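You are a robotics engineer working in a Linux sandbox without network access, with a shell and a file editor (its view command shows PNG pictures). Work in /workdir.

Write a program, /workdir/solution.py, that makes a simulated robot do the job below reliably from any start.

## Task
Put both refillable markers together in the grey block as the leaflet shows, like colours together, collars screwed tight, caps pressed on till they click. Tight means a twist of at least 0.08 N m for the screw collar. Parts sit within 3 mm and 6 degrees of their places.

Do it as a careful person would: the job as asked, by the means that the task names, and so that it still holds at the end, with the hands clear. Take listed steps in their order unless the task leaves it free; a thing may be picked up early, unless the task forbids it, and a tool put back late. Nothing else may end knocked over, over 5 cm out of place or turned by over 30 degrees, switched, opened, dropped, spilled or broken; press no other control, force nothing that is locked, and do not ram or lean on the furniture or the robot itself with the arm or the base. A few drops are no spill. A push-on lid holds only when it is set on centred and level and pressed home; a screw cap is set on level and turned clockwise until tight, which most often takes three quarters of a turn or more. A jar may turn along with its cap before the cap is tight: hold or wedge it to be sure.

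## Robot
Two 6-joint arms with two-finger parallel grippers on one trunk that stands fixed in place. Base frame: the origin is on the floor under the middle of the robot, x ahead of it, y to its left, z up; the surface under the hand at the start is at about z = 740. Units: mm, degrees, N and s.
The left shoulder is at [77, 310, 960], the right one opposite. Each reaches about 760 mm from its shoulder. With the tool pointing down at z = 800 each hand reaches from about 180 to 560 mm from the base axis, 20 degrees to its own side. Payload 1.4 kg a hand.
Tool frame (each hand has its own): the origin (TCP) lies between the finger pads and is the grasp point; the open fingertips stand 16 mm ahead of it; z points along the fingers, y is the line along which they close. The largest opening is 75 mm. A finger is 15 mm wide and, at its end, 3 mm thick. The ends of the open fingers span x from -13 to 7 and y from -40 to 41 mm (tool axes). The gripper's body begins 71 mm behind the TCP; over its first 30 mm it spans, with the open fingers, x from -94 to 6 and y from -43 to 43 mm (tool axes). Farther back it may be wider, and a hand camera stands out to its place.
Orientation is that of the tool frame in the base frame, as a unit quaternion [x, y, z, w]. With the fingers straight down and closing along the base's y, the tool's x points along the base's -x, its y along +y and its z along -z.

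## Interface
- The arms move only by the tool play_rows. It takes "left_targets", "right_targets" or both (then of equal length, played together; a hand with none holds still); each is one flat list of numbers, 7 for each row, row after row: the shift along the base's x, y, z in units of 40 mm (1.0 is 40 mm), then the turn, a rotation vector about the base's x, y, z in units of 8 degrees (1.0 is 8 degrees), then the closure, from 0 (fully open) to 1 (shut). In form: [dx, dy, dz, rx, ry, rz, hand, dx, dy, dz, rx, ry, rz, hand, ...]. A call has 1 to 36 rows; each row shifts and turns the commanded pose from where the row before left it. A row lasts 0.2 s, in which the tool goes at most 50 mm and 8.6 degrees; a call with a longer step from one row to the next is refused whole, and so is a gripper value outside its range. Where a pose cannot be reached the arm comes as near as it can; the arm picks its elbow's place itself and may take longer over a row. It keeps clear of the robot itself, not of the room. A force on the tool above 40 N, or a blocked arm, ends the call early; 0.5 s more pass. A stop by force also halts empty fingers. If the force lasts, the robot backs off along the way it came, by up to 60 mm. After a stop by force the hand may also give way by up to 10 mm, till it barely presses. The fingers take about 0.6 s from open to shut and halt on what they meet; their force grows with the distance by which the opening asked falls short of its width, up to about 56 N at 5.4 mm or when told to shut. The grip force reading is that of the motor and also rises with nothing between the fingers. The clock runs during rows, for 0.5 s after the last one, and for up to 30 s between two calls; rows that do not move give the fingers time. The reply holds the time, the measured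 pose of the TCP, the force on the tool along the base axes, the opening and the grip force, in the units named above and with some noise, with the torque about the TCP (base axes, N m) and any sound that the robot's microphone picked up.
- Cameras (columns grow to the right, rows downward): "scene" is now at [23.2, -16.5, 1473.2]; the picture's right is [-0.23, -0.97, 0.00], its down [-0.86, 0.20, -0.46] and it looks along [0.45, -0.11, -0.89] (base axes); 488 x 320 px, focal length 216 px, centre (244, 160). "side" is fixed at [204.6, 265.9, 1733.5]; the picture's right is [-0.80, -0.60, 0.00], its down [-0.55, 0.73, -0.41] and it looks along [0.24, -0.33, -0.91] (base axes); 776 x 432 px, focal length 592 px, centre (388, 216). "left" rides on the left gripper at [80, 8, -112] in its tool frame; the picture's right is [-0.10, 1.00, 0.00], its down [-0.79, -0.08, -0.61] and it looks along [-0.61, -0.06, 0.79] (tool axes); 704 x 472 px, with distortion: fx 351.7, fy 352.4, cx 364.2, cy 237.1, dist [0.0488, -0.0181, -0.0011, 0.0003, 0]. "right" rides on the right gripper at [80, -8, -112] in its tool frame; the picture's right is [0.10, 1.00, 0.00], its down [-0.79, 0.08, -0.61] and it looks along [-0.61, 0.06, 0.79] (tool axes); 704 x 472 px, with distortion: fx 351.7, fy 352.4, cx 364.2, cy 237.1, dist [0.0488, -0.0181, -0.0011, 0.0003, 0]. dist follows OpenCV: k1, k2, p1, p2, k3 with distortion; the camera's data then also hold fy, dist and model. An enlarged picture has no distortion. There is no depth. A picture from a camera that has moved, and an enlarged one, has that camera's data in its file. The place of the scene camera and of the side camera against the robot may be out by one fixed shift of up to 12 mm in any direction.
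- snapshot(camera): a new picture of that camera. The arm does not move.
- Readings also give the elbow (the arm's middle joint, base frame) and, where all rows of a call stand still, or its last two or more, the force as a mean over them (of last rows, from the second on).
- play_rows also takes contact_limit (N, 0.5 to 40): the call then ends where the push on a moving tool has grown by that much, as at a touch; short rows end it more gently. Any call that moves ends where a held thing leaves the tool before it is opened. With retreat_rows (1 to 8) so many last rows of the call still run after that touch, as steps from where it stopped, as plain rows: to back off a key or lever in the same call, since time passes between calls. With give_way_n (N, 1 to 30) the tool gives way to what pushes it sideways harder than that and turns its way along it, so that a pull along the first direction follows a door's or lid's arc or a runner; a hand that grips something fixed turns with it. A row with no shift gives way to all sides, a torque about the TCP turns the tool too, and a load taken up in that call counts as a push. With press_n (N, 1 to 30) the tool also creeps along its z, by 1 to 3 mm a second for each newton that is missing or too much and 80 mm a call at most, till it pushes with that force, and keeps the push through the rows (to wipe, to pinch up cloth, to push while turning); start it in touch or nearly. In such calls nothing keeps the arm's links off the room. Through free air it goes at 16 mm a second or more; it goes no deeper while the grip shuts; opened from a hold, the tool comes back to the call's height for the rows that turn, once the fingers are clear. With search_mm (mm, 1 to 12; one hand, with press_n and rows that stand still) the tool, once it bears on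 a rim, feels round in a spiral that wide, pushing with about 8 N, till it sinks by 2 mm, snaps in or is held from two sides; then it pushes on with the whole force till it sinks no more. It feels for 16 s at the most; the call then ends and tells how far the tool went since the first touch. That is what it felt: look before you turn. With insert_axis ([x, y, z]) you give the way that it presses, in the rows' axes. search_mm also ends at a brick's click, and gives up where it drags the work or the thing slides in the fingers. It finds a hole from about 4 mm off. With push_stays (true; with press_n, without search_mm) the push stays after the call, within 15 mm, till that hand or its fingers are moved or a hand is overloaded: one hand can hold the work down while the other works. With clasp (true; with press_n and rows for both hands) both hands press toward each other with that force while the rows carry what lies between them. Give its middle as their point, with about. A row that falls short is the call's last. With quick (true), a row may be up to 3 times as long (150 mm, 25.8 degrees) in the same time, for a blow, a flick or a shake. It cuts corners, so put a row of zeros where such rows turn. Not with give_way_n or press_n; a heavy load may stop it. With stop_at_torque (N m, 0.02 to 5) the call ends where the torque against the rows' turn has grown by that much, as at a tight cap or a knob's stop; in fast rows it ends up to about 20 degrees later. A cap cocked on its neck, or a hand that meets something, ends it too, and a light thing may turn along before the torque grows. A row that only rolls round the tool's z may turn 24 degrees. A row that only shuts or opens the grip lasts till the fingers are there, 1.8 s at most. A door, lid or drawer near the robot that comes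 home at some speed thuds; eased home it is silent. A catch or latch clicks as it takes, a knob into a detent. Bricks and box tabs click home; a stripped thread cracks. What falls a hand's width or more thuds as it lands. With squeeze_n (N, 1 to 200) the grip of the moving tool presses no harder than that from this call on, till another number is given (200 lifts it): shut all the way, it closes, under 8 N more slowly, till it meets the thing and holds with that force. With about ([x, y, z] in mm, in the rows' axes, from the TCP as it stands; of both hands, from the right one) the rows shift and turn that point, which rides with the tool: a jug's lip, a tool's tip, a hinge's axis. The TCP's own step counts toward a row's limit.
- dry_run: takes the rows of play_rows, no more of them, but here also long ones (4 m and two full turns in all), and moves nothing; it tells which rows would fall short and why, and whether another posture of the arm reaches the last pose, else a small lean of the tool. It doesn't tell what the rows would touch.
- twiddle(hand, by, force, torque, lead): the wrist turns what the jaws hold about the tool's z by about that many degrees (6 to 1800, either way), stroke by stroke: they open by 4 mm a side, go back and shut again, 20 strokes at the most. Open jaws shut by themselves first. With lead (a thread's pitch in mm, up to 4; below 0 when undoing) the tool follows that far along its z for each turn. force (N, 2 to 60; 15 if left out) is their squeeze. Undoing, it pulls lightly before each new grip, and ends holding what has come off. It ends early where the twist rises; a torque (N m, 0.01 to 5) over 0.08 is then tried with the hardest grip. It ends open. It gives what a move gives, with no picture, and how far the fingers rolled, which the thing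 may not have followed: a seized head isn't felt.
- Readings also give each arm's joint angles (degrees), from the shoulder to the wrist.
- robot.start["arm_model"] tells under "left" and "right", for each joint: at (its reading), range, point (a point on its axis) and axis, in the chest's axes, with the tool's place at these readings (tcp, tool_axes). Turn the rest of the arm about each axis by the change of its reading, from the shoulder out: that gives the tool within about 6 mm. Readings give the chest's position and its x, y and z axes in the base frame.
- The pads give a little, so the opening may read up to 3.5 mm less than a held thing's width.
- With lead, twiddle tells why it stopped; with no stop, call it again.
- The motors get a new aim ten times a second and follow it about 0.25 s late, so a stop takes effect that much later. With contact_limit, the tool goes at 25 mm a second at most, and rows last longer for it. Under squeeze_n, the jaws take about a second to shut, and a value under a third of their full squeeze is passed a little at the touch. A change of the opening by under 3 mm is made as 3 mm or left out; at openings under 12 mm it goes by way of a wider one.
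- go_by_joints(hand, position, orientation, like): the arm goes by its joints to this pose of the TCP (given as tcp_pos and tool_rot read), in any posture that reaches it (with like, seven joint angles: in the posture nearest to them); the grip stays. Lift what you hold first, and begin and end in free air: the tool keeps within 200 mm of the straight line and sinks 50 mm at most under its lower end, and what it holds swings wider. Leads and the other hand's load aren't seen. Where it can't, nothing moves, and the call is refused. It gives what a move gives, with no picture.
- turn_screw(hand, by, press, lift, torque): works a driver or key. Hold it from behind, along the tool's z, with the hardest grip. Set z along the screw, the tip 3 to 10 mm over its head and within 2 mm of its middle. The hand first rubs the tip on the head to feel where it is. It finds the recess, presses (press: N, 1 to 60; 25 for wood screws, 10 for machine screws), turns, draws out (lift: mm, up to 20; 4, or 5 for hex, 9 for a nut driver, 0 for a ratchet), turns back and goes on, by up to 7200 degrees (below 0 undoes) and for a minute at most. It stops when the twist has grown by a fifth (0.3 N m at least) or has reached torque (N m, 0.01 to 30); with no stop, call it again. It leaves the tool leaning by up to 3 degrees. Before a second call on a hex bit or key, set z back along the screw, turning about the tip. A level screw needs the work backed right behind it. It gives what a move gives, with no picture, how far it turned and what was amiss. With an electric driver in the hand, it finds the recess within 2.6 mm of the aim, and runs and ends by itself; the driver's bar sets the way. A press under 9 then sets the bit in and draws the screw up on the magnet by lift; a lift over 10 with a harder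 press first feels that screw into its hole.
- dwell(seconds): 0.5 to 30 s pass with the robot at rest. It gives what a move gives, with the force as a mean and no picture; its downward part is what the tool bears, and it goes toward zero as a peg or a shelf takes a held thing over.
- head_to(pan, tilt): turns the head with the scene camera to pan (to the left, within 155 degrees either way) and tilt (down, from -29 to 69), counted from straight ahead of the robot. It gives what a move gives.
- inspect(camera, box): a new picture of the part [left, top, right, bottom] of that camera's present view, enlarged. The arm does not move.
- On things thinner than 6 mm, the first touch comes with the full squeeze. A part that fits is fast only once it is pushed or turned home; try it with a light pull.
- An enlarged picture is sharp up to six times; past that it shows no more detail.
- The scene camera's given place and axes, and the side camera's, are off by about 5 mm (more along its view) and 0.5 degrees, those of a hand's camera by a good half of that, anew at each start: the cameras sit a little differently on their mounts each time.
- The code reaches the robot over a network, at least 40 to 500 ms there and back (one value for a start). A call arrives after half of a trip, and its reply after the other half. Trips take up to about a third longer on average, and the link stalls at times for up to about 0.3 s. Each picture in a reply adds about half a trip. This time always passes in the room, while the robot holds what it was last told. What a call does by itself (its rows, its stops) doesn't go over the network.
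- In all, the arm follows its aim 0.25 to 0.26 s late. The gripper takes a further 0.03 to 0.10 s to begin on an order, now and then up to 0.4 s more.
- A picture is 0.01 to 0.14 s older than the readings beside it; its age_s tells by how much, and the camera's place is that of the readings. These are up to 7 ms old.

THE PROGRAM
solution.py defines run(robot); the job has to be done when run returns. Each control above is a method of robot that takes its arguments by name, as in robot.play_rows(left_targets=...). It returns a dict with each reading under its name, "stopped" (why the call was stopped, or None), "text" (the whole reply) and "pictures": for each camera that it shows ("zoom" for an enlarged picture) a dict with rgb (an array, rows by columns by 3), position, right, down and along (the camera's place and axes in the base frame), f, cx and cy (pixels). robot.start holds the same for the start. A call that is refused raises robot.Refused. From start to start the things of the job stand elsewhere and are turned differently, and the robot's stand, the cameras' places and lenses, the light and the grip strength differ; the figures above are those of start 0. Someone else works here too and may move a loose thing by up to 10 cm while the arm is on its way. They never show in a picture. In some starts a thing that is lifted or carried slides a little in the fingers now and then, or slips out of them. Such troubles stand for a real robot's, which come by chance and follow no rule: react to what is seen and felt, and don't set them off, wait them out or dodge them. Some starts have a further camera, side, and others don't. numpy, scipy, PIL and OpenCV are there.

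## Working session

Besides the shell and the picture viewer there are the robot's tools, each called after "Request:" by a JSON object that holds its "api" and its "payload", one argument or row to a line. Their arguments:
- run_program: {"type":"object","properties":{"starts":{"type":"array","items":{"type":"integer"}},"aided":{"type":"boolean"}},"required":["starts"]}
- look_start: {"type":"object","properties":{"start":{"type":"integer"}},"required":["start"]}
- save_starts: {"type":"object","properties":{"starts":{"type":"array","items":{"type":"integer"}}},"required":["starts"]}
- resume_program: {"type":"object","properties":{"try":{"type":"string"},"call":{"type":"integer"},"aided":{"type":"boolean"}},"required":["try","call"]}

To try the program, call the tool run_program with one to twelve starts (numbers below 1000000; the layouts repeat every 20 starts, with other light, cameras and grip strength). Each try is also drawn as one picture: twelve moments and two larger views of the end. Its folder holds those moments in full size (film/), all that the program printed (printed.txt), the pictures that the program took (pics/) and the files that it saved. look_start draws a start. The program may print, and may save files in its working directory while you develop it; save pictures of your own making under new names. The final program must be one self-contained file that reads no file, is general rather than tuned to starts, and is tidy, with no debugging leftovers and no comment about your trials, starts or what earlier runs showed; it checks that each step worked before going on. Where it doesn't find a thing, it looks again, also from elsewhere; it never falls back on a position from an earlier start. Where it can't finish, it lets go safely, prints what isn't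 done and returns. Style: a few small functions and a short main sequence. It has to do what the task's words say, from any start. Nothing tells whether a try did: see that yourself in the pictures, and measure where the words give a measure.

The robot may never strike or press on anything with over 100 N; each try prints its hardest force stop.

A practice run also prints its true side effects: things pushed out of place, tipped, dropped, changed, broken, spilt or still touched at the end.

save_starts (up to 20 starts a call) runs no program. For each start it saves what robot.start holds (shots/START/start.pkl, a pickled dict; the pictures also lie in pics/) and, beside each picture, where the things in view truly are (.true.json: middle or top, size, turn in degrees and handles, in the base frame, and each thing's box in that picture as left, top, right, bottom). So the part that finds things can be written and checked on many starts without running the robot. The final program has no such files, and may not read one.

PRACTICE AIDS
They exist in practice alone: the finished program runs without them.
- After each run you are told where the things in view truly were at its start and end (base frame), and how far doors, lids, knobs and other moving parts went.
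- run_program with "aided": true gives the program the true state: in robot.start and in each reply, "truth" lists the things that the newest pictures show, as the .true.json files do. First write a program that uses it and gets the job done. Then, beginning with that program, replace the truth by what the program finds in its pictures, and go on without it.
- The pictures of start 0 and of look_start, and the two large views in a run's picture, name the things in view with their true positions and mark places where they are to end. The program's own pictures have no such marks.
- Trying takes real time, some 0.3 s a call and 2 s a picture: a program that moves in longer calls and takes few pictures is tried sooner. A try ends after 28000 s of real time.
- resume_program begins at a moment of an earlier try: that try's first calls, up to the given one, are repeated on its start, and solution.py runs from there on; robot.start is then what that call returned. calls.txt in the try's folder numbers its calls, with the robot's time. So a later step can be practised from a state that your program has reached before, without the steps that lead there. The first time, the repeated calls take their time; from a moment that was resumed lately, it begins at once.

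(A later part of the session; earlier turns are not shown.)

```bash
cd /workdir && cat src/a_shapes.py src/b_vision.py
```

```text
"""Put two refillable markers together in the filling block, in the leaflet's order.

Everything is found by laying the outlines of known shapes on the edges in the pictures.
The head camera finds board, block and parts. Each hand's camera then tells where that hand
truly is, how a part sits in its fingers, and how far the part is from its seat.
Units are mm, degrees and N. A pose is a 4 x 4 matrix; a part's origin is the middle of its foot.
"""
from collections import namedtuple
from itertools import product

import cv2
import numpy as np
from numpy.linalg import inv, norm, solve
from scipy.spatial import ConvexHull
from scipy.spatial.transform import Rotation


class Trouble(Exception):
    """A step did not work."""


# ---------------------------------------------------------------- poses

def frame(place=(0, 0, 0), turn=(0, 0, 0)):
    pose = np.eye(4)
    pose[:3, :3] = cv2.Rodrigues(np.radians(np.array(turn, float)))[0]
    pose[:3, 3] = place
    return pose


def apply(pose, points):
    return np.asarray(points, float) @ pose[:3, :3].T + pose[:3, 3]


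def gap(start, end):
    """Shift and turn from one pose to another, along the base axes."""
    turn = Rotation.from_matrix(end[:3, :3] @ start[:3, :3].T).as_rotvec(degrees=True)
    return np.r_[end[:3, 3] - start[:3, 3], turn]


def moved(pose, step):
    """The pose after a shift and a turn about its own origin, along the base axes."""
    return frame(pose[:3, 3] + step[:3], step[3:]) @ frame(-pose[:3, 3]) @ pose


def up(height):
    return frame((0, 0, height))


def spin(angle):
    return frame(turn=(0, 0, angle))


def yaw_of(pose):
    return np.degrees(np.arctan2(-pose[0, 1], pose[1, 1]))


def tilt_of(pose):
    return np.degrees(np.arccos(np.clip(pose[2, 2], -1, 1)))


def upright(pose, yaw=None):
    return frame(pose[:3, 3], (0, 0, yaw_of(pose) if yaw is None else yaw))


# ---------------------------------------------------------------- shapes

def line(a, b, step):
    """Points along an edge, with their tangents."""
    count = max(2, int(norm(b - a) / step))
    return a + (np.arange(count)[:, None] + .5) / count * (b - a), np.tile((b - a) / norm(b - a), (count, 1))


class Rim:
    """A level rectangle that shows as an edge and hides nothing."""

    def __init__(self, centre, half_x, half_y, step):
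        corners = centre + np.array([(1, 1, 0), (1, -1, 0), (-1, -1, 0), (-1, 1, 0)]) * (half_x, half_y, 0.)
        self.sides = [line(corners[i - 1], corners[i], step) for i in range(4)]

    def edges(self, eye):
        return self.sides

    def hides(self, points, eye, grow):
        return np.zeros(len(points), bool)


class Hull:
    """A convex solid, given by its corners."""

    def __init__(self, corners, step):
        self.hull, self.step = ConvexHull(list(corners)), step

    def edges(self, eye):
        hull = self.hull
        facing = hull.equations @ np.r_[eye, 1] > 0
        return [line(*hull.points[np.delete(hull.simplices[face], side)], self.step)
                for face, side in np.argwhere(facing[:, None] & ~facing[hull.neighbors])]

    def hides(self, points, eye, grow):
        normals, offsets = self.hull.equations[:, :3].T, self.hull.equations[:, 3]
        rate = (eye - points) @ normals + 1e-9
        crossing = (grow - offsets - points @ normals) / rate
        return np.where(rate < 0, crossing, 0).max(1, initial=0) < np.where(rate > 0, crossing, 1).min(1, initial=1)


class Lathe:
    """A solid of revolution: its profile and the circles that show on it, as (radius, height)."""

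    def __init__(self, profile, circles=()):
        self.r, self.z = np.array([(0, profile[0][1]), *profile, (0, profile[-1][1])], float).T
        self.circles = circles

    def edges(self, eye):
        def at(radius, angle, height):
            angle = angle + np.arctan2(eye[1], eye[0])
            return np.stack([radius * np.cos(angle), radius * np.sin(angle), height + 0 * angle], -1)

        r, z, dr, dz = self.r, self.z, np.diff(self.r), np.diff(self.z)
        around = np.linspace(0, 2 * np.pi, 72, endpoint=False)
        swing, level = np.hypot(*eye[:2]) * dz, r[:-1] * dz + dr * (eye[2] - z[:-1])
        facing = swing[:, None] * np.cos(around) > level[:, None]
        arcs = [(radius, around, height) for radius, height in self.circles]
        arcs += [(r[i], around[facing[i - 1] != facing[i]], z[i])
                 for i in range(1, len(dr)) if dr[i - 1] * dz[i] > dz[i - 1] * dr[i]]
        flanks = [line(at(r[i], angle, z[i]), at(r[i + 1], angle, z[i + 1]), 1.)
                  for i in np.flatnonzero(abs(level) < swing)
                  for angle in np.arccos(level[i] / swing[i]) * np.array([-1, 1])]
        return flanks + [(at(*arc), at(1, arc[1] + np.pi / 2, 0)) for arc in arcs]

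    def hides(self, points, eye, grow):
        ray = eye - points + 1e-9
        nearest = -(points * ray)[:, :2].sum(1) / (ray[:, :2] ** 2).sum(1)
        hidden = np.zeros(len(points), bool)
        for i in np.flatnonzero(np.diff(self.z) > .3):
            ends = np.sort(((self.z[i:i + 2] + (-grow, grow))[:, None] - points[:, 2]) / ray[:, 2], 0)
            along = np.clip(nearest, np.maximum(ends[0], 0), ends[1])
            x, y, z = (points + along[:, None] * ray).T
            hidden |= (along >= 0) & (along < 1) & (np.hypot(x, y) < np.interp(z, self.z[i:i + 2], self.r[i:i + 2]) + grow)
        return hidden


class Thing:
    """Some solids at a pose. Edges of other things are not trusted within its halo."""

    def __init__(self, solids, pose=None, halo=-.3):
        self.solids, self.pose, self.halo = solids, pose, halo

    def hides(self, points, eye, grow):
        back = inv(self.pose)
        return np.any([solid.hides(apply(back, points), apply(back, eye), grow) for solid in self.solids], 0)

    def edges(self, eye, others=()):
        """Edge points that the eye sees, with their tangents."""
        local = apply(inv(self.pose), eye)
        points, tangents = map(np.vstack, zip(*[edge for solid in self.solids for edge in solid.edges(local)]))
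        points, tangents = apply(self.pose, points), tangents @ self.pose[:3, :3].T
        seen = ~self.hides(points, eye, -.08)
        for other in others:
            if other is not self:
                seen &= ~other.hides(points, eye, other.halo)
        return points[seen], tangents[seen]


FINGERTIP = [(16, -2.6, 1.3, 2.5), (15.5, -3.3, .15, 3), (-1.7, -18.8, .15, 6), (-11, -28.2, .3, 7.7)]
SHANK = [(-9.5, -28, .3, 7.5), (-33, -52, 2.5, 18), (-71, -90, 6, 34), (-100, -90, 6, 34)]


def finger_pair(sections, opening):
    """A piece of both fingers in the tool frame. A section is (z, least x, inner y, outer y)."""
    return [Hull([(x, side * (opening / 2 + y), z) for z, far, *faces in sections for x in (far, 7.5) for y in faces], .6)
            for side in (1, -1)]


# ---------------------------------------------------------------- the kit

TABLE_Z, BOARD_TOP = 740, 10
HALF_BOARD, HALF_BLOCK = (115, 270), (34.9, 84.9)
BOARD = [Rim((0, 0, 0), *HALF_BOARD, 8)]
POCKETS = {"orange": 45, "blue": -45}
POCKET_FLOOR, BLOCK_TOP = 9, 24
BLOCK = [Hull(product(*np.outer(HALF_BLOCK, (-1, 1)), (2, BLOCK_TOP)), 3),
         *[Rim((0, y, BLOCK_TOP), 16.7, 16.7, 2) for y in POCKETS.values()]]

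THREAD = [(radius, 72.5 + 3 * turn + rise) for turn in range(4) for radius, rise in ((10, -1.4), (11, 0))]
BARREL = [Hull(product((-15.7, 15.7), (-15.7, 15.7), (.3, 15.7)), 1.5),
          Lathe([(16, 16), (16, 69), (15, 70), (10, 70), *THREAD, (10.25, 84)], [(16.1, 24.8), (16.1, 60.8), (9.15, 84)])]
BALL, BALL_GLINT = [[Lathe([(r * np.sin(a), 6 - r * np.cos(a)) for a in np.linspace(.15, 3, 11)])] for r in (6, 4.5)]
BALL_CUP = [Lathe([(8, -4), (8, 1.8), (7.7, 2.15)], [(8, 1.8)])]
VALVE = [Lathe([(6.5, 0), (7.75, 1.2), (7.75, 18), (10.5, 18), (10.5, 20), (7, 20), (7, 29.8), (5.8, 31)], [(10.5, 20), (5.8, 31)])]
RING = [Lathe([(10.1, 0), (10.5, .4), (10.5, 9.6), (10.1, 10)])]
COLLAR = [Lathe([(13.75, 0), (13.75, 29), (9.25, 33), (9.25, 42)], [(9.25, 42), (7.35, 42)])]
NIB = [Lathe([(5, 0), (6, 1), (6, 25), (5.75, 27), (5.2, 29), (3.95, 31), (2.5, 32.3), (1, 33)])]
CAP = [Lathe([(16.75, 0), (16.75, 63), (15, 65)], [(15, 65)])]


# ---------------------------------------------------------------- pictures

class View:
    """A picture without distortion, with the pose that its camera is believed to have."""

    def __init__(self, picture, pose=None):
        self.rgb, self.f = picture["rgb"], picture["f"]
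        self.size = np.array(self.rgb.shape[1::-1])
        self.centre = np.array([picture["cx"], picture["cy"]]) - .5
        if "dist" in picture:
            lens = np.array([[self.f, 0, self.centre[0]], [0, picture["fy"], self.centre[1]], [0, 0, 1]])
            ideal = np.array([[self.f, 0, self.centre[0]], [0, self.f, self.centre[1]], [0, 0, 1]])
            self.rgb = cv2.undistort(self.rgb, lens, np.array(picture["dist"]), None, ideal)
        self.light = cv2.GaussianBlur(np.float32(255 * (self.rgb / 255) ** 1.5), (0, 0), 1.)
        self.read = frame(picture["position"])
        axes = np.array([picture[axis] for axis in ("right", "down", "along")]).T
        self.read[:3, :3] = Rotation.from_matrix(axes).as_matrix()
        self.pose = self.read if pose is None else pose

    def project(self, points):
        local = apply(inv(self.pose), points)
        return self.centre + self.f * local[..., :2] / np.maximum(local[..., 2:], 1)

    def box(self, points):
        """The part of this view to enlarge so that it shows these points."""
        pixels = np.clip(self.project(points), 0, self.size)
        size = self.size * max(1 / 6, *np.ptp(pixels, axis=0) / self.size)
        corner = np.clip((pixels.min(0) + pixels.max(0) - size) / 2, 0, self.size - size)
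        return [int(edge) for edge in (*corner, *(corner + size))]

    def outline(self, things, others=(), margin=5):
        """The things' edge points in view, their pixels and the edges' normals there."""
        points, tangents = map(np.vstack, zip(*[thing.edges(self.pose[:3, 3], others) for thing in things]))
        pixels = self.project(points)
        along = self.project(points + .01 * tangents) - pixels
        normals = along[:, ::-1] * (1, -1) / (norm(along, axis=1, keepdims=True) + 1e-12)
        inside = np.all((pixels > margin) & (pixels < self.size - 1 - margin), 1)
        return points[inside], pixels[inside], normals[inside]

    def slopes(self, place, normals, count):
        """How far outline points go along their normals for each of the numbers that place them."""
        start, *others = [self.project(place(step)) for step in .01 * np.eye(count + 1, count, -1)]
        return ((others - start) * normals).sum(2).T / .01

    def edge_field(self, blur):
        """For each pixel, how clear an edge it lies on, as a vector at twice the angle of the edge's normal."""
        dx, dy = (cv2.Sobel(self.light, cv2.CV_32F, *order) / 4 for order in ((1, 0), (0, 1)))
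        field = np.dstack([(dx * dx - dy * dy).sum(2), (2 * dx * dy).sum(2)])
        field = cv2.GaussianBlur(field / ((dx * dx + dy * dy).sum(2) + 300)[..., None], (0, 0), blur)
        field[[0, -1]] = field[:, [0, -1]] = 0
        return field

    def nearest_edges(self, pixels, normals, reach):
        """For each point: how far along its normal the best edge lies, and how clear it is (0 to 1)."""
        across = pixels[:, None] + np.arange(-reach - 2, reach + 3)[:, None] * normals[:, None]
        along = (normals[:, ::-1] * (1, -1))[:, None]
        colours = np.mean([sample(self.light, across + k * along) for k in (-1.5, 0, 1.5)], 0)
        strength = norm(colours[:, 2:] - colours[:, :-2], axis=2)
        middle = strength[:, 1:-1]
        peak = (middle >= strength[:, :-2]) & (middle > strength[:, 2:])
        best = (peak * middle / (middle + 25) * np.exp(-.7 * np.linspace(-1, 1, 2 * reach + 1) ** 2)).argmax(1)
        rows = np.arange(len(pixels))
        a, b, c = (strength[rows, best + k] for k in range(3))
        fraction = np.clip(.5 * (a - c) / np.minimum(a - 2 * b + c, -1e-6), -.5, .5)
        return best - reach + fraction, peak[rows, best] * b ** 2 / (b ** 2 + 60)

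    def mask(self, colour):
        """The pixels that show this colour; all of them for None."""
        r, g, b = cv2.split(cv2.blur(self.rgb, (5, 5)) + 5.)
        glints = cv2.cornerMinEigenVal(np.log(np.float32(self.rgb[..., 0]) + 20), 7) > .017
        shade, grey = g / np.percentile(g, 75), (b > .73 * r) & (b < 1.35 * r)
        return {"orange": (r > 1.35 * g) & (r > 1.7 * b), "blue": (b > 1.35 * r) & (b > r + 35),
                "green": (g > 1.25 * r) & (g > 1.15 * b), "black": shade < .55, "white": grey & ~glints & (shade > .55),
                "chrome": grey & glints & (shade > .4), None: g > 0}[colour]


def sample(image, pixels):
    return cv2.remap(image, np.float32(pixels), None, cv2.INTER_LINEAR, borderMode=cv2.BORDER_REPLICATE)


def scores(field, outlines, normals):
    """How well each of some outlines, all with these normals, lies on edges."""
    angle = 2 * np.arctan2(normals[:, 1], normals[:, 0])
    found = sample(field, outlines)
    return (found[..., 0] @ np.cos(angle) + found[..., 1] @ np.sin(angle)) / len(normals)


def rough_offsets(view, outlines, normals, reach):
    """How far along its normals the first outline is from the best of all, each tried at every shift within reach."""
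    stride = 1 + reach / 12
    field, some = view.edge_field(.6 * stride + .5), slice(None, None, 1 + len(normals) // 160)
    shifts = np.mgrid[-reach:reach + .1:stride, -reach:reach + .1:stride].reshape(2, -1).T[:, None]
    outlines = outlines - (outlines - outlines[0]).mean(1, keepdims=True)
    found = np.array([scores(field, outline[some] + shifts, normals[some]) for outline in outlines])
    best, shift = np.unravel_index(found.argmax(), found.shape)
    return ((outlines[best] + shifts[shift] - outlines[0]) * normals).sum(1)


def fit(view, things, others, pivot, spread, wide, squash=0):
    """Move things together till their outlines lie on the picture's edges, after a wide search if asked.

    spread is how far they may have shifted and turned in the pivot's axes, and how far the last may have slid
    along its own axis; squash is by about how many percent they are flattened along the pivot's y.
    Returns the share of the outline that lies on edges, and the things' poses.
    """
    def poses(x):
        motion = pivot @ frame(x[:3], x[3:6]) @ np.diag([1, 1 - x[7] / 100, 1, 1]) @ inv(pivot)
        return [motion @ thing.pose @ up(x[6] * (thing is things[-1])) for thing in things]

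    def place(step):
        return np.vstack([apply(pose @ inv(thing.pose), own[0]) for pose, thing, own in zip(poses(x + step), trial, outlines)])

    x, spread = np.r_[np.zeros(7), squash], np.r_[np.r_[spread, 0][:7], squash] + .01
    others = [other for other in others if other not in things]
    per_mm, random = view.f / norm(pivot[:3, 3] - view.pose[:3, 3]), np.random.default_rng(0)
    for share, window in [(1, 1000), (.6, 1000), (.3, 1000)] * wide + [(0, window) for window in (12, 9, 7, 5, 3, 2, 2)[wide:]]:
        trial = [Thing(thing.solids, pose) for thing, pose in zip(things, poses(x))]
        outlines = [view.outline([thing], others + trial) for thing in trial]
        _, pixels, normals = map(np.vstack, zip(*outlines))
        if len(pixels) < 15:
            return 0., poses(0 * x)
        if share:
            draws = view.project([place(draw * spread) for draw in (0, *random.normal(0, share, (60, 8)))])
            offsets, clarity = rough_offsets(view, draws, normals, 2 + 2.5 * share * per_mm * max(spread[:3])), 1.
        else:
            offsets, clarity = view.nearest_edges(pixels, normals, window)
        step, slopes, stiffness = np.zeros(8), view.slopes(place, normals, 8), len(pixels) / 15 / spread ** 2
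        for scale in (1, .6, .4, .3, .3):
            weighted = slopes.T * clarity / (1 + ((offsets - slopes @ step) / (scale * window)) ** 2) ** 2
            step = solve(weighted @ slopes + np.diag(stiffness), weighted @ offsets - stiffness * x)
        x += step
    return np.mean((clarity > .3) & (abs(offsets - slopes @ step) < 1.2 + .05 * per_mm)), poses(np.r_[x[:7], 0])


def search(view, solids, area, span, step, postures, colour=None, heights=(0,), others=()):
    """Slide a shape in each posture over a level area; return the best score of its outline and the pose there.

    Its axis has to show the colour at these heights, and the others must not hide the last of them.
    """
    field, best = view.edge_field(.3), (0., area)
    mask = view.mask(colour) & (cv2.blur(norm(field, axis=2), (41, 41)) > .03)
    grid = np.mgrid[-span[0]:span[0] + .1:step, -span[1]:span[1] + .1:step, 0:1].reshape(3, -1).T @ area[:3, :3].T
    for pose in area @ np.array(postures):
        shifts = grid
        for spot in apply(pose, np.outer(heights, (0, 0, 1))):
            x, y = np.clip(np.rint(view.project(spot + shifts)), 0, view.size - 1).astype(int).T
            shifts = shifts[mask[y, x]]
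        for other in others:
            shifts = shifts[~other.hides(spot + shifts, view.pose[:3, 3], 1)]
        points, _, normals = view.outline([Thing(solids, pose)], margin=-np.inf)
        points, normals = points[::1 + len(points) // 90], normals[::1 + len(points) // 90]
        for first in range(0, len(shifts), 2000):
            found = scores(field, view.project(points + shifts[first:first + 2000, None]), normals)
            if found.max() > best[0]:
                best = found.max(), frame(shifts[first + found.argmax()]) @ pose
    return best
```

```bash
cd /workdir && cat src/c_arm.py src/z_dev.py; cat src/x4.py; cat lg.sh ev.py ov.py ed.py
```

```text
# ---------------------------------------------------------------- arms

# The block is out of reach of upright fingers, so they lean. A hand's pose is that of an upright
# frame on the axis of what it pinches, level with the lowest corner of the fingertips.
TOOL = frame((-3.5, 0, 17.5), (0, 148, 0))
ROW = np.array([40, 40, 40, 8, 8, 8])
ARRIVAL = [(0, 5, 5), (0, 5, 5), (0, 3, 3), (0, 1.5, 2), (0, 0, 1), (0, -1, 0), (0, -1.5, -.7)]
RUB = [(-1, 1.5, 0), (-2, 2, 0), (-3, 0, 0), (-4, -2, -1), (-5, -1, -2), (-5, 1, -2), (-3, 0, -2), (-1, 0, -1)]
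# Likely sizes of a reading's errors: the joints' play, offset, sag and coupling, the camera's mount, the board's place.
ERRORS = np.array([.15] + [.08] * 5 + [2] * 6 + [1] * 6 + [.02] * 36 + [3] * 3 + [.4] * 3 + [10] * 3)


class Arm:
    """An arm that learns from its camera how far it truly is from its readings."""

    def __init__(self, robot, side):
        self.robot, self.side, self.reply = robot, side, robot.start
        self.sign = 1 if side == "left" else -1
        self.model, self.chest = robot.start["arm_model"][side], robot.start["chest position"]
        self.usual = np.array([20. * self.sign, 35, 0, 85, 30, 90, -10 * self.sign])
        self.aim, self.closure, self.clicked = self.read_tool(), 0, False
        self.errors, self.doubt = 0 * ERRORS, np.diag(ERRORS ** 2)
        self.camera = View(robot.start["pictures"][side])
        self.mount, self.jaws = inv(self.aim) @ self.camera.read, np.eye(4)
        self.load, self.hold = None, None
        self.note(self.aim)

    def read(self, name):
        return np.array(self.reply[f"{self.side}_{name}"], float)

    def read_tool(self):
        return frame(self.read("tcp_pos"), Rotation.from_quat(self.read("tool_rot")).as_rotvec(degrees=True))

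    def chain(self, joints):
        """The tool's pose at these joint angles, with a point and the axis of each joint."""
        link, points, axes = frame(self.chest), [], []
        for point, axis, angle in zip(np.array(self.model["point"]), np.array(self.model["axis"]), joints - self.model["at"]):
            points.append(apply(link, point))
            axes.append(link[:3, :3] @ axis)
            link = link @ frame(point, axis * angle) @ frame(-point)
        tool = frame(self.model["tcp"], Rotation.from_matrix(np.transpose(self.model["tool_axes"])).as_rotvec(degrees=True))
        return link @ tool, np.array(points), np.array(axes)

    def posture(self, tool, joints):
        """The joint angles, starting from these, that bring the tool to a pose, and how each joint moves it there."""
        for _ in range(15):
            reached, points, axes = self.chain(joints)
            slopes = np.vstack([np.radians(np.cross(axes, reached[:3, 3] - points)).T, axes.T])
            change = solve(slopes.T @ slopes + .02 * np.eye(len(joints)), slopes.T @ gap(reached, tool))
            joints = joints + change / max(1, abs(change).max() / 20)
            if abs(change).max() < .05:
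                break
        return joints, slopes

    def effects(self, tool):
        """How each of the errors shifts and turns a tool that is read at this pose."""
        joints, slopes = self.posture(tool, self.read("joint angles"))
        bends, slopes = (joints - self.usual)[slopes.any(0)], slopes[:, slopes.any(0)]
        return np.hstack([slopes, slopes, slopes * slopes[2] / 7, np.kron(bends, slopes), np.kron(np.eye(2), tool[:3, :3]), np.eye(6, 3)])

    def learn(self, view, points, normals):
        """Correct the errors by a view whose pose is known from these edges, unless that is too unlikely: a Kalman step."""
        self.errors[:6], self.doubt[:6], self.doubt[:, :6] = 0, 0, np.diag(ERRORS ** 2)[:, :6]
        slopes = view.slopes(lambda step: apply(moved(self.tool, step) @ inv(self.tool), points), normals, 6)
        effects, noise = self.effects(self.tool), np.diag(np.square([.2] * 3 + [.06] * 3)) + 2 * inv(slopes.T @ slopes + 1e-4 * np.eye(6))
        weight, news = inv(effects @ self.doubt @ effects.T + noise), gap(self.tool, view.pose @ inv(self.mount)) - effects @ self.errors
        likely = news @ weight @ news < 13 ** 2
        log("learn", float(np.sqrt(news @ weight @ news)), len(points))
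        if likely:
            gain = self.doubt @ effects.T @ weight
            self.errors, self.doubt = self.errors + gain @ news, self.doubt - gain @ effects @ self.doubt
        self.note(self.tool)
        return likely

    def note(self, tool):
        """Take in a new reading of the tool's pose."""
        self.tool, believed = tool, moved(tool, self.effects(tool) @ self.errors)
        self.pose, self.camera.pose = believed @ self.jaws @ inv(TOOL), believed @ self.mount
        if self.load:
            self.load.pose = self.pose @ self.hold

    def fingers(self):
        return [Thing(finger_pair(piece, self.read("opening")), self.pose @ TOOL, .7) for piece in (FINGERTIP, SHANK)]

    def from_shoulder(self, pose):
        return (pose[:3, 3] - self.chest - self.model["point"][0])[:2]

    def facing(self, pose):
        """An upright pose at that place, turned as suits this arm."""
        x, y = self.from_shoulder(pose)
        return upright(pose, np.degrees(np.arctan2(y, x)) - 10 * self.sign)

    def look(self, points=None):
        """A picture from the hand's camera, enlarged about these points if any are given."""
        box = [0, 0, *map(int, self.camera.size)] if points is None else self.camera.box(points)
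        view = View(self.robot.inspect(camera=self.side, box=box)["pictures"]["zoom"])
        self.note(view.read @ inv(self.mount))
        view.pose = self.camera.pose
        return view

    def play(self, steps, **options):
        rows = [float(number) for step in steps for number in (*step / ROW, self.closure)]
        self.reply = self.robot.play_rows(**{f"{self.side}_targets": rows}, **options)
        self.clicked |= any(sound in (self.reply.get("heard") or "") for sound in ("snap", "click"))
        self.note(self.read_tool())

    def follow(self, path, **options):
        """Lead the hand through these poses, one row each. Returns why it was stopped, if it was."""
        aims = [self.aim]
        for pose in path:
            wanted = tool = pose @ TOOL @ inv(self.jaws)
            for _ in range(3):
                tool = moved(wanted, -self.effects(tool) @ self.errors)
            aims.append(tool)
        self.play([gap(a, b) for a, b in zip(aims, aims[1:])], **options)
        self.aim = self.tool if self.reply["stopped"] else aims[-1]
        return self.reply["stopped"]

    def path(self, goal, stride):
        way = gap(self.pose, goal)
        count = min(30, 1 + int(max(norm(way[:3]) / stride, norm(way[3:]) / 6)))
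        return [moved(self.pose, way * (row + 1) / count) for row in range(count)]

    def go(self, goal, stride=25, then=()):
        if self.follow([*self.path(goal, stride), *then]):
            raise Trouble(f"the {self.side} arm was stopped")
        if self.load and not self.holds(self.load):
            raise Trouble(f"the {self.load.name} has slipped")

    def fly(self, goal):
        """Move through free air, where a large miss means that the command is not where it was thought to be."""
        for _ in range(3):
            self.go(goal)
            if norm(gap(self.aim, self.tool)) < 4.5:
                return
            self.aim = self.tool

    def settle(self, goal, stride=12, arrival=ARRIVAL):
        """Arrive always from the same side, so that play and friction act alike, and allow for the miss next time."""
        first, *rest = [goal @ frame((x, self.sign * y, z)) for x, y, z in (*arrival, (0, 0, 0))]
        self.go(first, stride, rest)
        self.aim = moved(self.aim, .45 * gap(goal, self.pose))

    def grip(self, opening, squeeze=20):
        self.closure = 1 - opening / 75
        self.play([np.zeros(6)] * 2, squeeze_n=squeeze)

    def holds(self, part):
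        return self.read("opening") > part.kind.width / 2 and self.read("grasp_force") > .8


# ================= development only
import pickle as _pk, traceback as _tb, os as _os, sys as _sys
np.set_printoptions(suppress=True, precision=2, linewidth=220)
_LOG, _N, _ROWS = [], [0], []
def log(*a):
    _LOG.append(f"[{_N[0]}] " + " ".join(f"{x:.2f}" if isinstance(x, float) else str(x) for x in a))
    if a[0] == 'TROUBLE': print(_LOG[-1][:70].replace('TROUBLE the', ''))
_fit = fit
_K = [0]
def fit(view, things, others, pivot, spread, reach, squash=0):
    q, P = _fit(view, things, others, pivot, spread, reach, squash); M = P[0] @ inv(things[0].pose)
    name = getattr(things[0], 'name', 'board' if things[0].solids is BOARD else 'thing').replace(' ', '_') + ('+' if len(things) > 1 else '')
    log("  far" if reach else "  fit", name, "q", float(q), "d", gap(np.eye(4), inv(pivot) @ M @ pivot), "at", (M @ pivot)[:3, 3])
    keep = view.__dict__.get('_last') == name and reach and view._near is not None and q < view._near + .1 / len(things) * (view._near > .65)
    view._near = None if reach else q
    if DRAW and not keep:
        tr = [Thing(t.solids, p) for t, p in zip(things, P)]
        im = view.__dict__.setdefault('_im', view.rgb[..., ::-1].copy())
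        if view.__dict__.get('_last') == name: im[:] = view.rgb[..., ::-1]
        view._last = name
        for p in view.outline(tr, [o for o in others if o not in things] + tr)[1]:
            cv2.circle(im, tuple(int(c) for c in p * 16), 12, (255, 0, 255) if q > .55 else (0, 0, 255), -1, 16, 4)
        cv2.imwrite(f"o{_N[0]:03d}.jpg", im)
    return q, P
class _Robot:
    def __init__(s, r): s._r = r; s.start = r.start; s.Refused = r.Refused; _ROWS.append((0, 'start', {}, dict(r.start)))
    def __getattr__(s, n):
        def call(**k):
            r = getattr(s._r, n)(**k); _N[0] += 1
            for h in ('left', 'right'):
                if h + '_targets' in k:
                    rows = np.reshape(k[h + '_targets'], (-1, 7))
                    snd = [l for l in r['text'].split('\n') if l and not l.startswith(('left', 'right', 'time', 'chest', 'head'))]
                    log("    ", h[0], len(rows), (rows[:, :6].sum(0) * ROW).round(1), {a: b for a, b in k.items() if 'targets' not in a} or '', 't', r['time'], 'F', r[h + '_wrist_force'], 'M', r[h + '_moment'], 'op', r[h + '_opening'], r[h + '_grasp_force'], r['stopped'] or '', snd or '')
                    _ROWS.append((_N[0], h, k, {a: b for a, b in r.items() if a != 'pictures'}))
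            if r.get('truth'): _ROWS.append((_N[0], 'truth', k, r['truth']))
            return r
        return call
_run = run
DRAW = True
def run(robot):
    try: _run(_Robot(robot))
    except Exception:
        log(_tb.format_exc()); print(_tb.format_exc()[-500:])
    open('log.txt', 'w').write('\n'.join(_LOG) + '\n'); _pk.dump(_ROWS, open('rows.pkl', 'wb'))

def save(bench):
    arms = [{k: v for k, v in a.__dict__.items() if k in ('aim', 'closure', 'usual', 'clicked', 'errors', 'doubt', 'mount', 'jaws', 'hold', 'model', 'chest')} | dict(load=a.load and a.load.name, cam={k: v for k, v in a.camera.__dict__.items() if k in ('f', 'size', 'centre')}) for a in bench.arms.values()]
    st = dict(arms=arms, board=bench.board.pose, block=bench.block.pose, parts=[(p.pose, p.placed, p.done) for p in bench.parts], head={k: v for k, v in bench.head.__dict__.items() if k in ('f', 'size', 'centre', 'pose', 'read')}, n=_N[0])
    _pk.dump(st, open(f'state{_N[0]}.pkl', 'wb')); log('saved')
def restore(robot, blob):
    import base64
    st = _pk.loads(base64.b64decode(blob)); b = Bench.__new__(Bench); b.robot = robot; _N[0] = st['n']
    b.board, b.block = Thing(BOARD, st['board']), Thing(BLOCK, st['block'])
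    b.parts = [Part(colour, noun) for noun in KINDS for colour in POCKETS]
    for p, v in zip(b.parts, st['parts']): p.pose, p.placed, p.done = v
    b.head = View.__new__(View); b.head.__dict__.update(st['head']); b.arms = {}
    for side, d in zip(('left', 'right'), st['arms']):
        a = Arm.__new__(Arm); a.__dict__.update(d); a.robot, a.side, a.reply, a.sign = robot, side, robot.start, 1 if side == 'left' else -1
        if side + '_tcp_pos' not in a.reply: a.reply = robot.dwell(seconds=.5)
        a.camera = View.__new__(View); a.camera.__dict__.update(d['cam']); a.load = next((p for p in b.parts if p.name == d['load']), None)
        a.note(a.read_tool()); b.arms['orange' if side == 'left' else 'blue'] = a
    return b


def run(robot):
    bench = Bench(robot)
    rnd = np.random.default_rng(int(robot.start["pictures"]["scene"]["rgb"].sum()) % 9999)
    for arm in bench.arms:
        arm.fly(rest(arm))
    bench.find_board()
    for colour in POCKETS:
        bench.find_parts(colour)
    for arm in bench.arms:
        calibrate(bench, arm)
    save(bench)
    for part in bench.parts[2:] + bench.parts[:2]:
        arm = bench.arms[POCKETS[part.colour] < 0]
        try:
            pick(bench, arm, part)
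        except Trouble as t:
            print(t); arm.load = None; arm.grip(50); travel(bench, arm, rest(arm)); continue
        goal = hand_for(bench, arm, (0, 0, max(84, part.kind.mouth) + 15))
        top = up(goal[2, 3] - arm.pose[2, 3]) @ arm.pose
        where = rnd.uniform(0, 1) < .35
        if not where: arm.fly(top)
        way = gap(arm.pose, top if where else goal); n = 1 + int(norm(way[:3]) / 25); k = rnd.integers(1, n)
        rows = [float(x) for i in range(min(n, k + 2)) for x in (*way / n / ROW, arm.closure if i < k else 1 - (part.kind.width + 6) / 75)]
        arm.reply = robot.play_rows(**{f"{arm.side}_targets": rows}); arm.load = None; arm.note(arm.read_tool()); arm.aim = arm.tool
        at = arm.pose[:3, 3].round(); part.pose = frame((0, 0, 700))
        arm.grip(40); arm.fly(up(930 - arm.pose[2, 3]) @ arm.pose); arm.fly(rest(arm))
        for y in (170, -170): bench.head_view(bench.head, around(bench.board.pose @ frame((0, y, 0)), 140, 0, 80))
        robot.snapshot(camera="scene")
        log("DROP", part.name, "lift" if where else "transit", at)
#!/bin/sh
# lg.sh RUN FROM TO [exclude]
awk -v a=$2 -v b=$3 '{n=substr($1,2)+0} (n>=a&&n<=b)||$1!~/^\[/' /workdir/runs/$1*/log.txt | grep -v "${4:-     [lr] \|fit board}" | sed 's/ at \[.*//; s/  */ /g; s/orange/o/g; s/blue/b/g' | cut -c1-190
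import sys,glob,pickle,re,numpy as np
for d in sorted(sum((glob.glob(f'runs/{a}*') for a in sys.argv[1:]),[])):
    print('==',d)
    R=pickle.load(open(d+'/rows.pkl','rb')); last={}
    for n,h,k,r in R:
        if h in('truth','start'): continue
        cl=k[h+'_targets'][-1]; op=r[h+'_opening']; f=r[h+'_grasp_force']
        ev=[]
        if r['stopped'] and 'torque' not in r['stopped']: ev.append(r['stopped'][:90])
        if r.get('heard') and r['heard']!='snap': ev.append(r['heard'])
        if cl==1 and h in last and last[h][0]==1 and 'squeeze_n' not in k and (abs(op-last[h][1])>.45 or f<.4*last[h][2]): ev.append(f'op {last[h][1]}->{op} f {last[h][2]}->{f}')
        last[h]=(cl,op,f)
        if ev: print(' ',n,h,r['time'],ev)
    prev=None
    for l in open(d+'/log.txt'):
        if ' pick ' in l: prev=None; name=' '.join(l.split()[2:4])
        if ' hold ' in l:
            v=np.array(re.findall(r'-?\d+\.\d*',l),float)[:5]
            if (prev is None and np.abs(v).max()>2.5) or (prev is not None and np.abs(v-prev).max()>1.3): print('  slide',l.split()[0],name,prev,v)
            prev=v
import sys,glob,os
from mont import mont
d=glob.glob(f'/workdir/runs/{sys.argv[1]}*')[0];cols,w=int(sys.argv[2]),int(sys.argv[3]);fs=[]
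for a in sys.argv[4:]:
    if ':' in a: d=glob.glob(f'/workdir/runs/{a[:-1]}*')[0];continue
    lo,hi=(a.split('-')*2)[:2];fs+=[f for n in range(int(lo),int(hi)+1) if os.path.exists(f:=f'{d}/o{n:03d}.jpg')]
mont('/workdir/pics/m.png',fs,cols,w)
def sub(p,*pairs):
    s=open(p).read()
    for a,b in pairs:
        if isinstance(a,tuple): i=s.index(a[0]); j=s.index(a[1],i) if a[1] else len(s); s=s[:i]+b+s[j:]
        else:
            assert s.count(a)==1,a; s=s.replace(a,b)
    open(p,'w').write(s)
```

```bash
cd /workdir && ls runs | tail -8; grep -n "TROUBLE\|Trouble" runs/028*/log.txt | cut -c1-160
```

```text
027_start118
027_start121
027_start125
028_start101
028_start116
028_start122
028_start124
028_start126
runs/028_start101/log.txt:788:[350] TROUBLE the orange collar caught 81.50
runs/028_start101/log.txt:846:[366] TROUBLE the orange collar caught 81.50
runs/028_start116/log.txt:677:[307] Trouble the blue ring was not caught properly
runs/028_start126/log.txt:1061:[475] TROUBLE the blue collar caught 78.00
```

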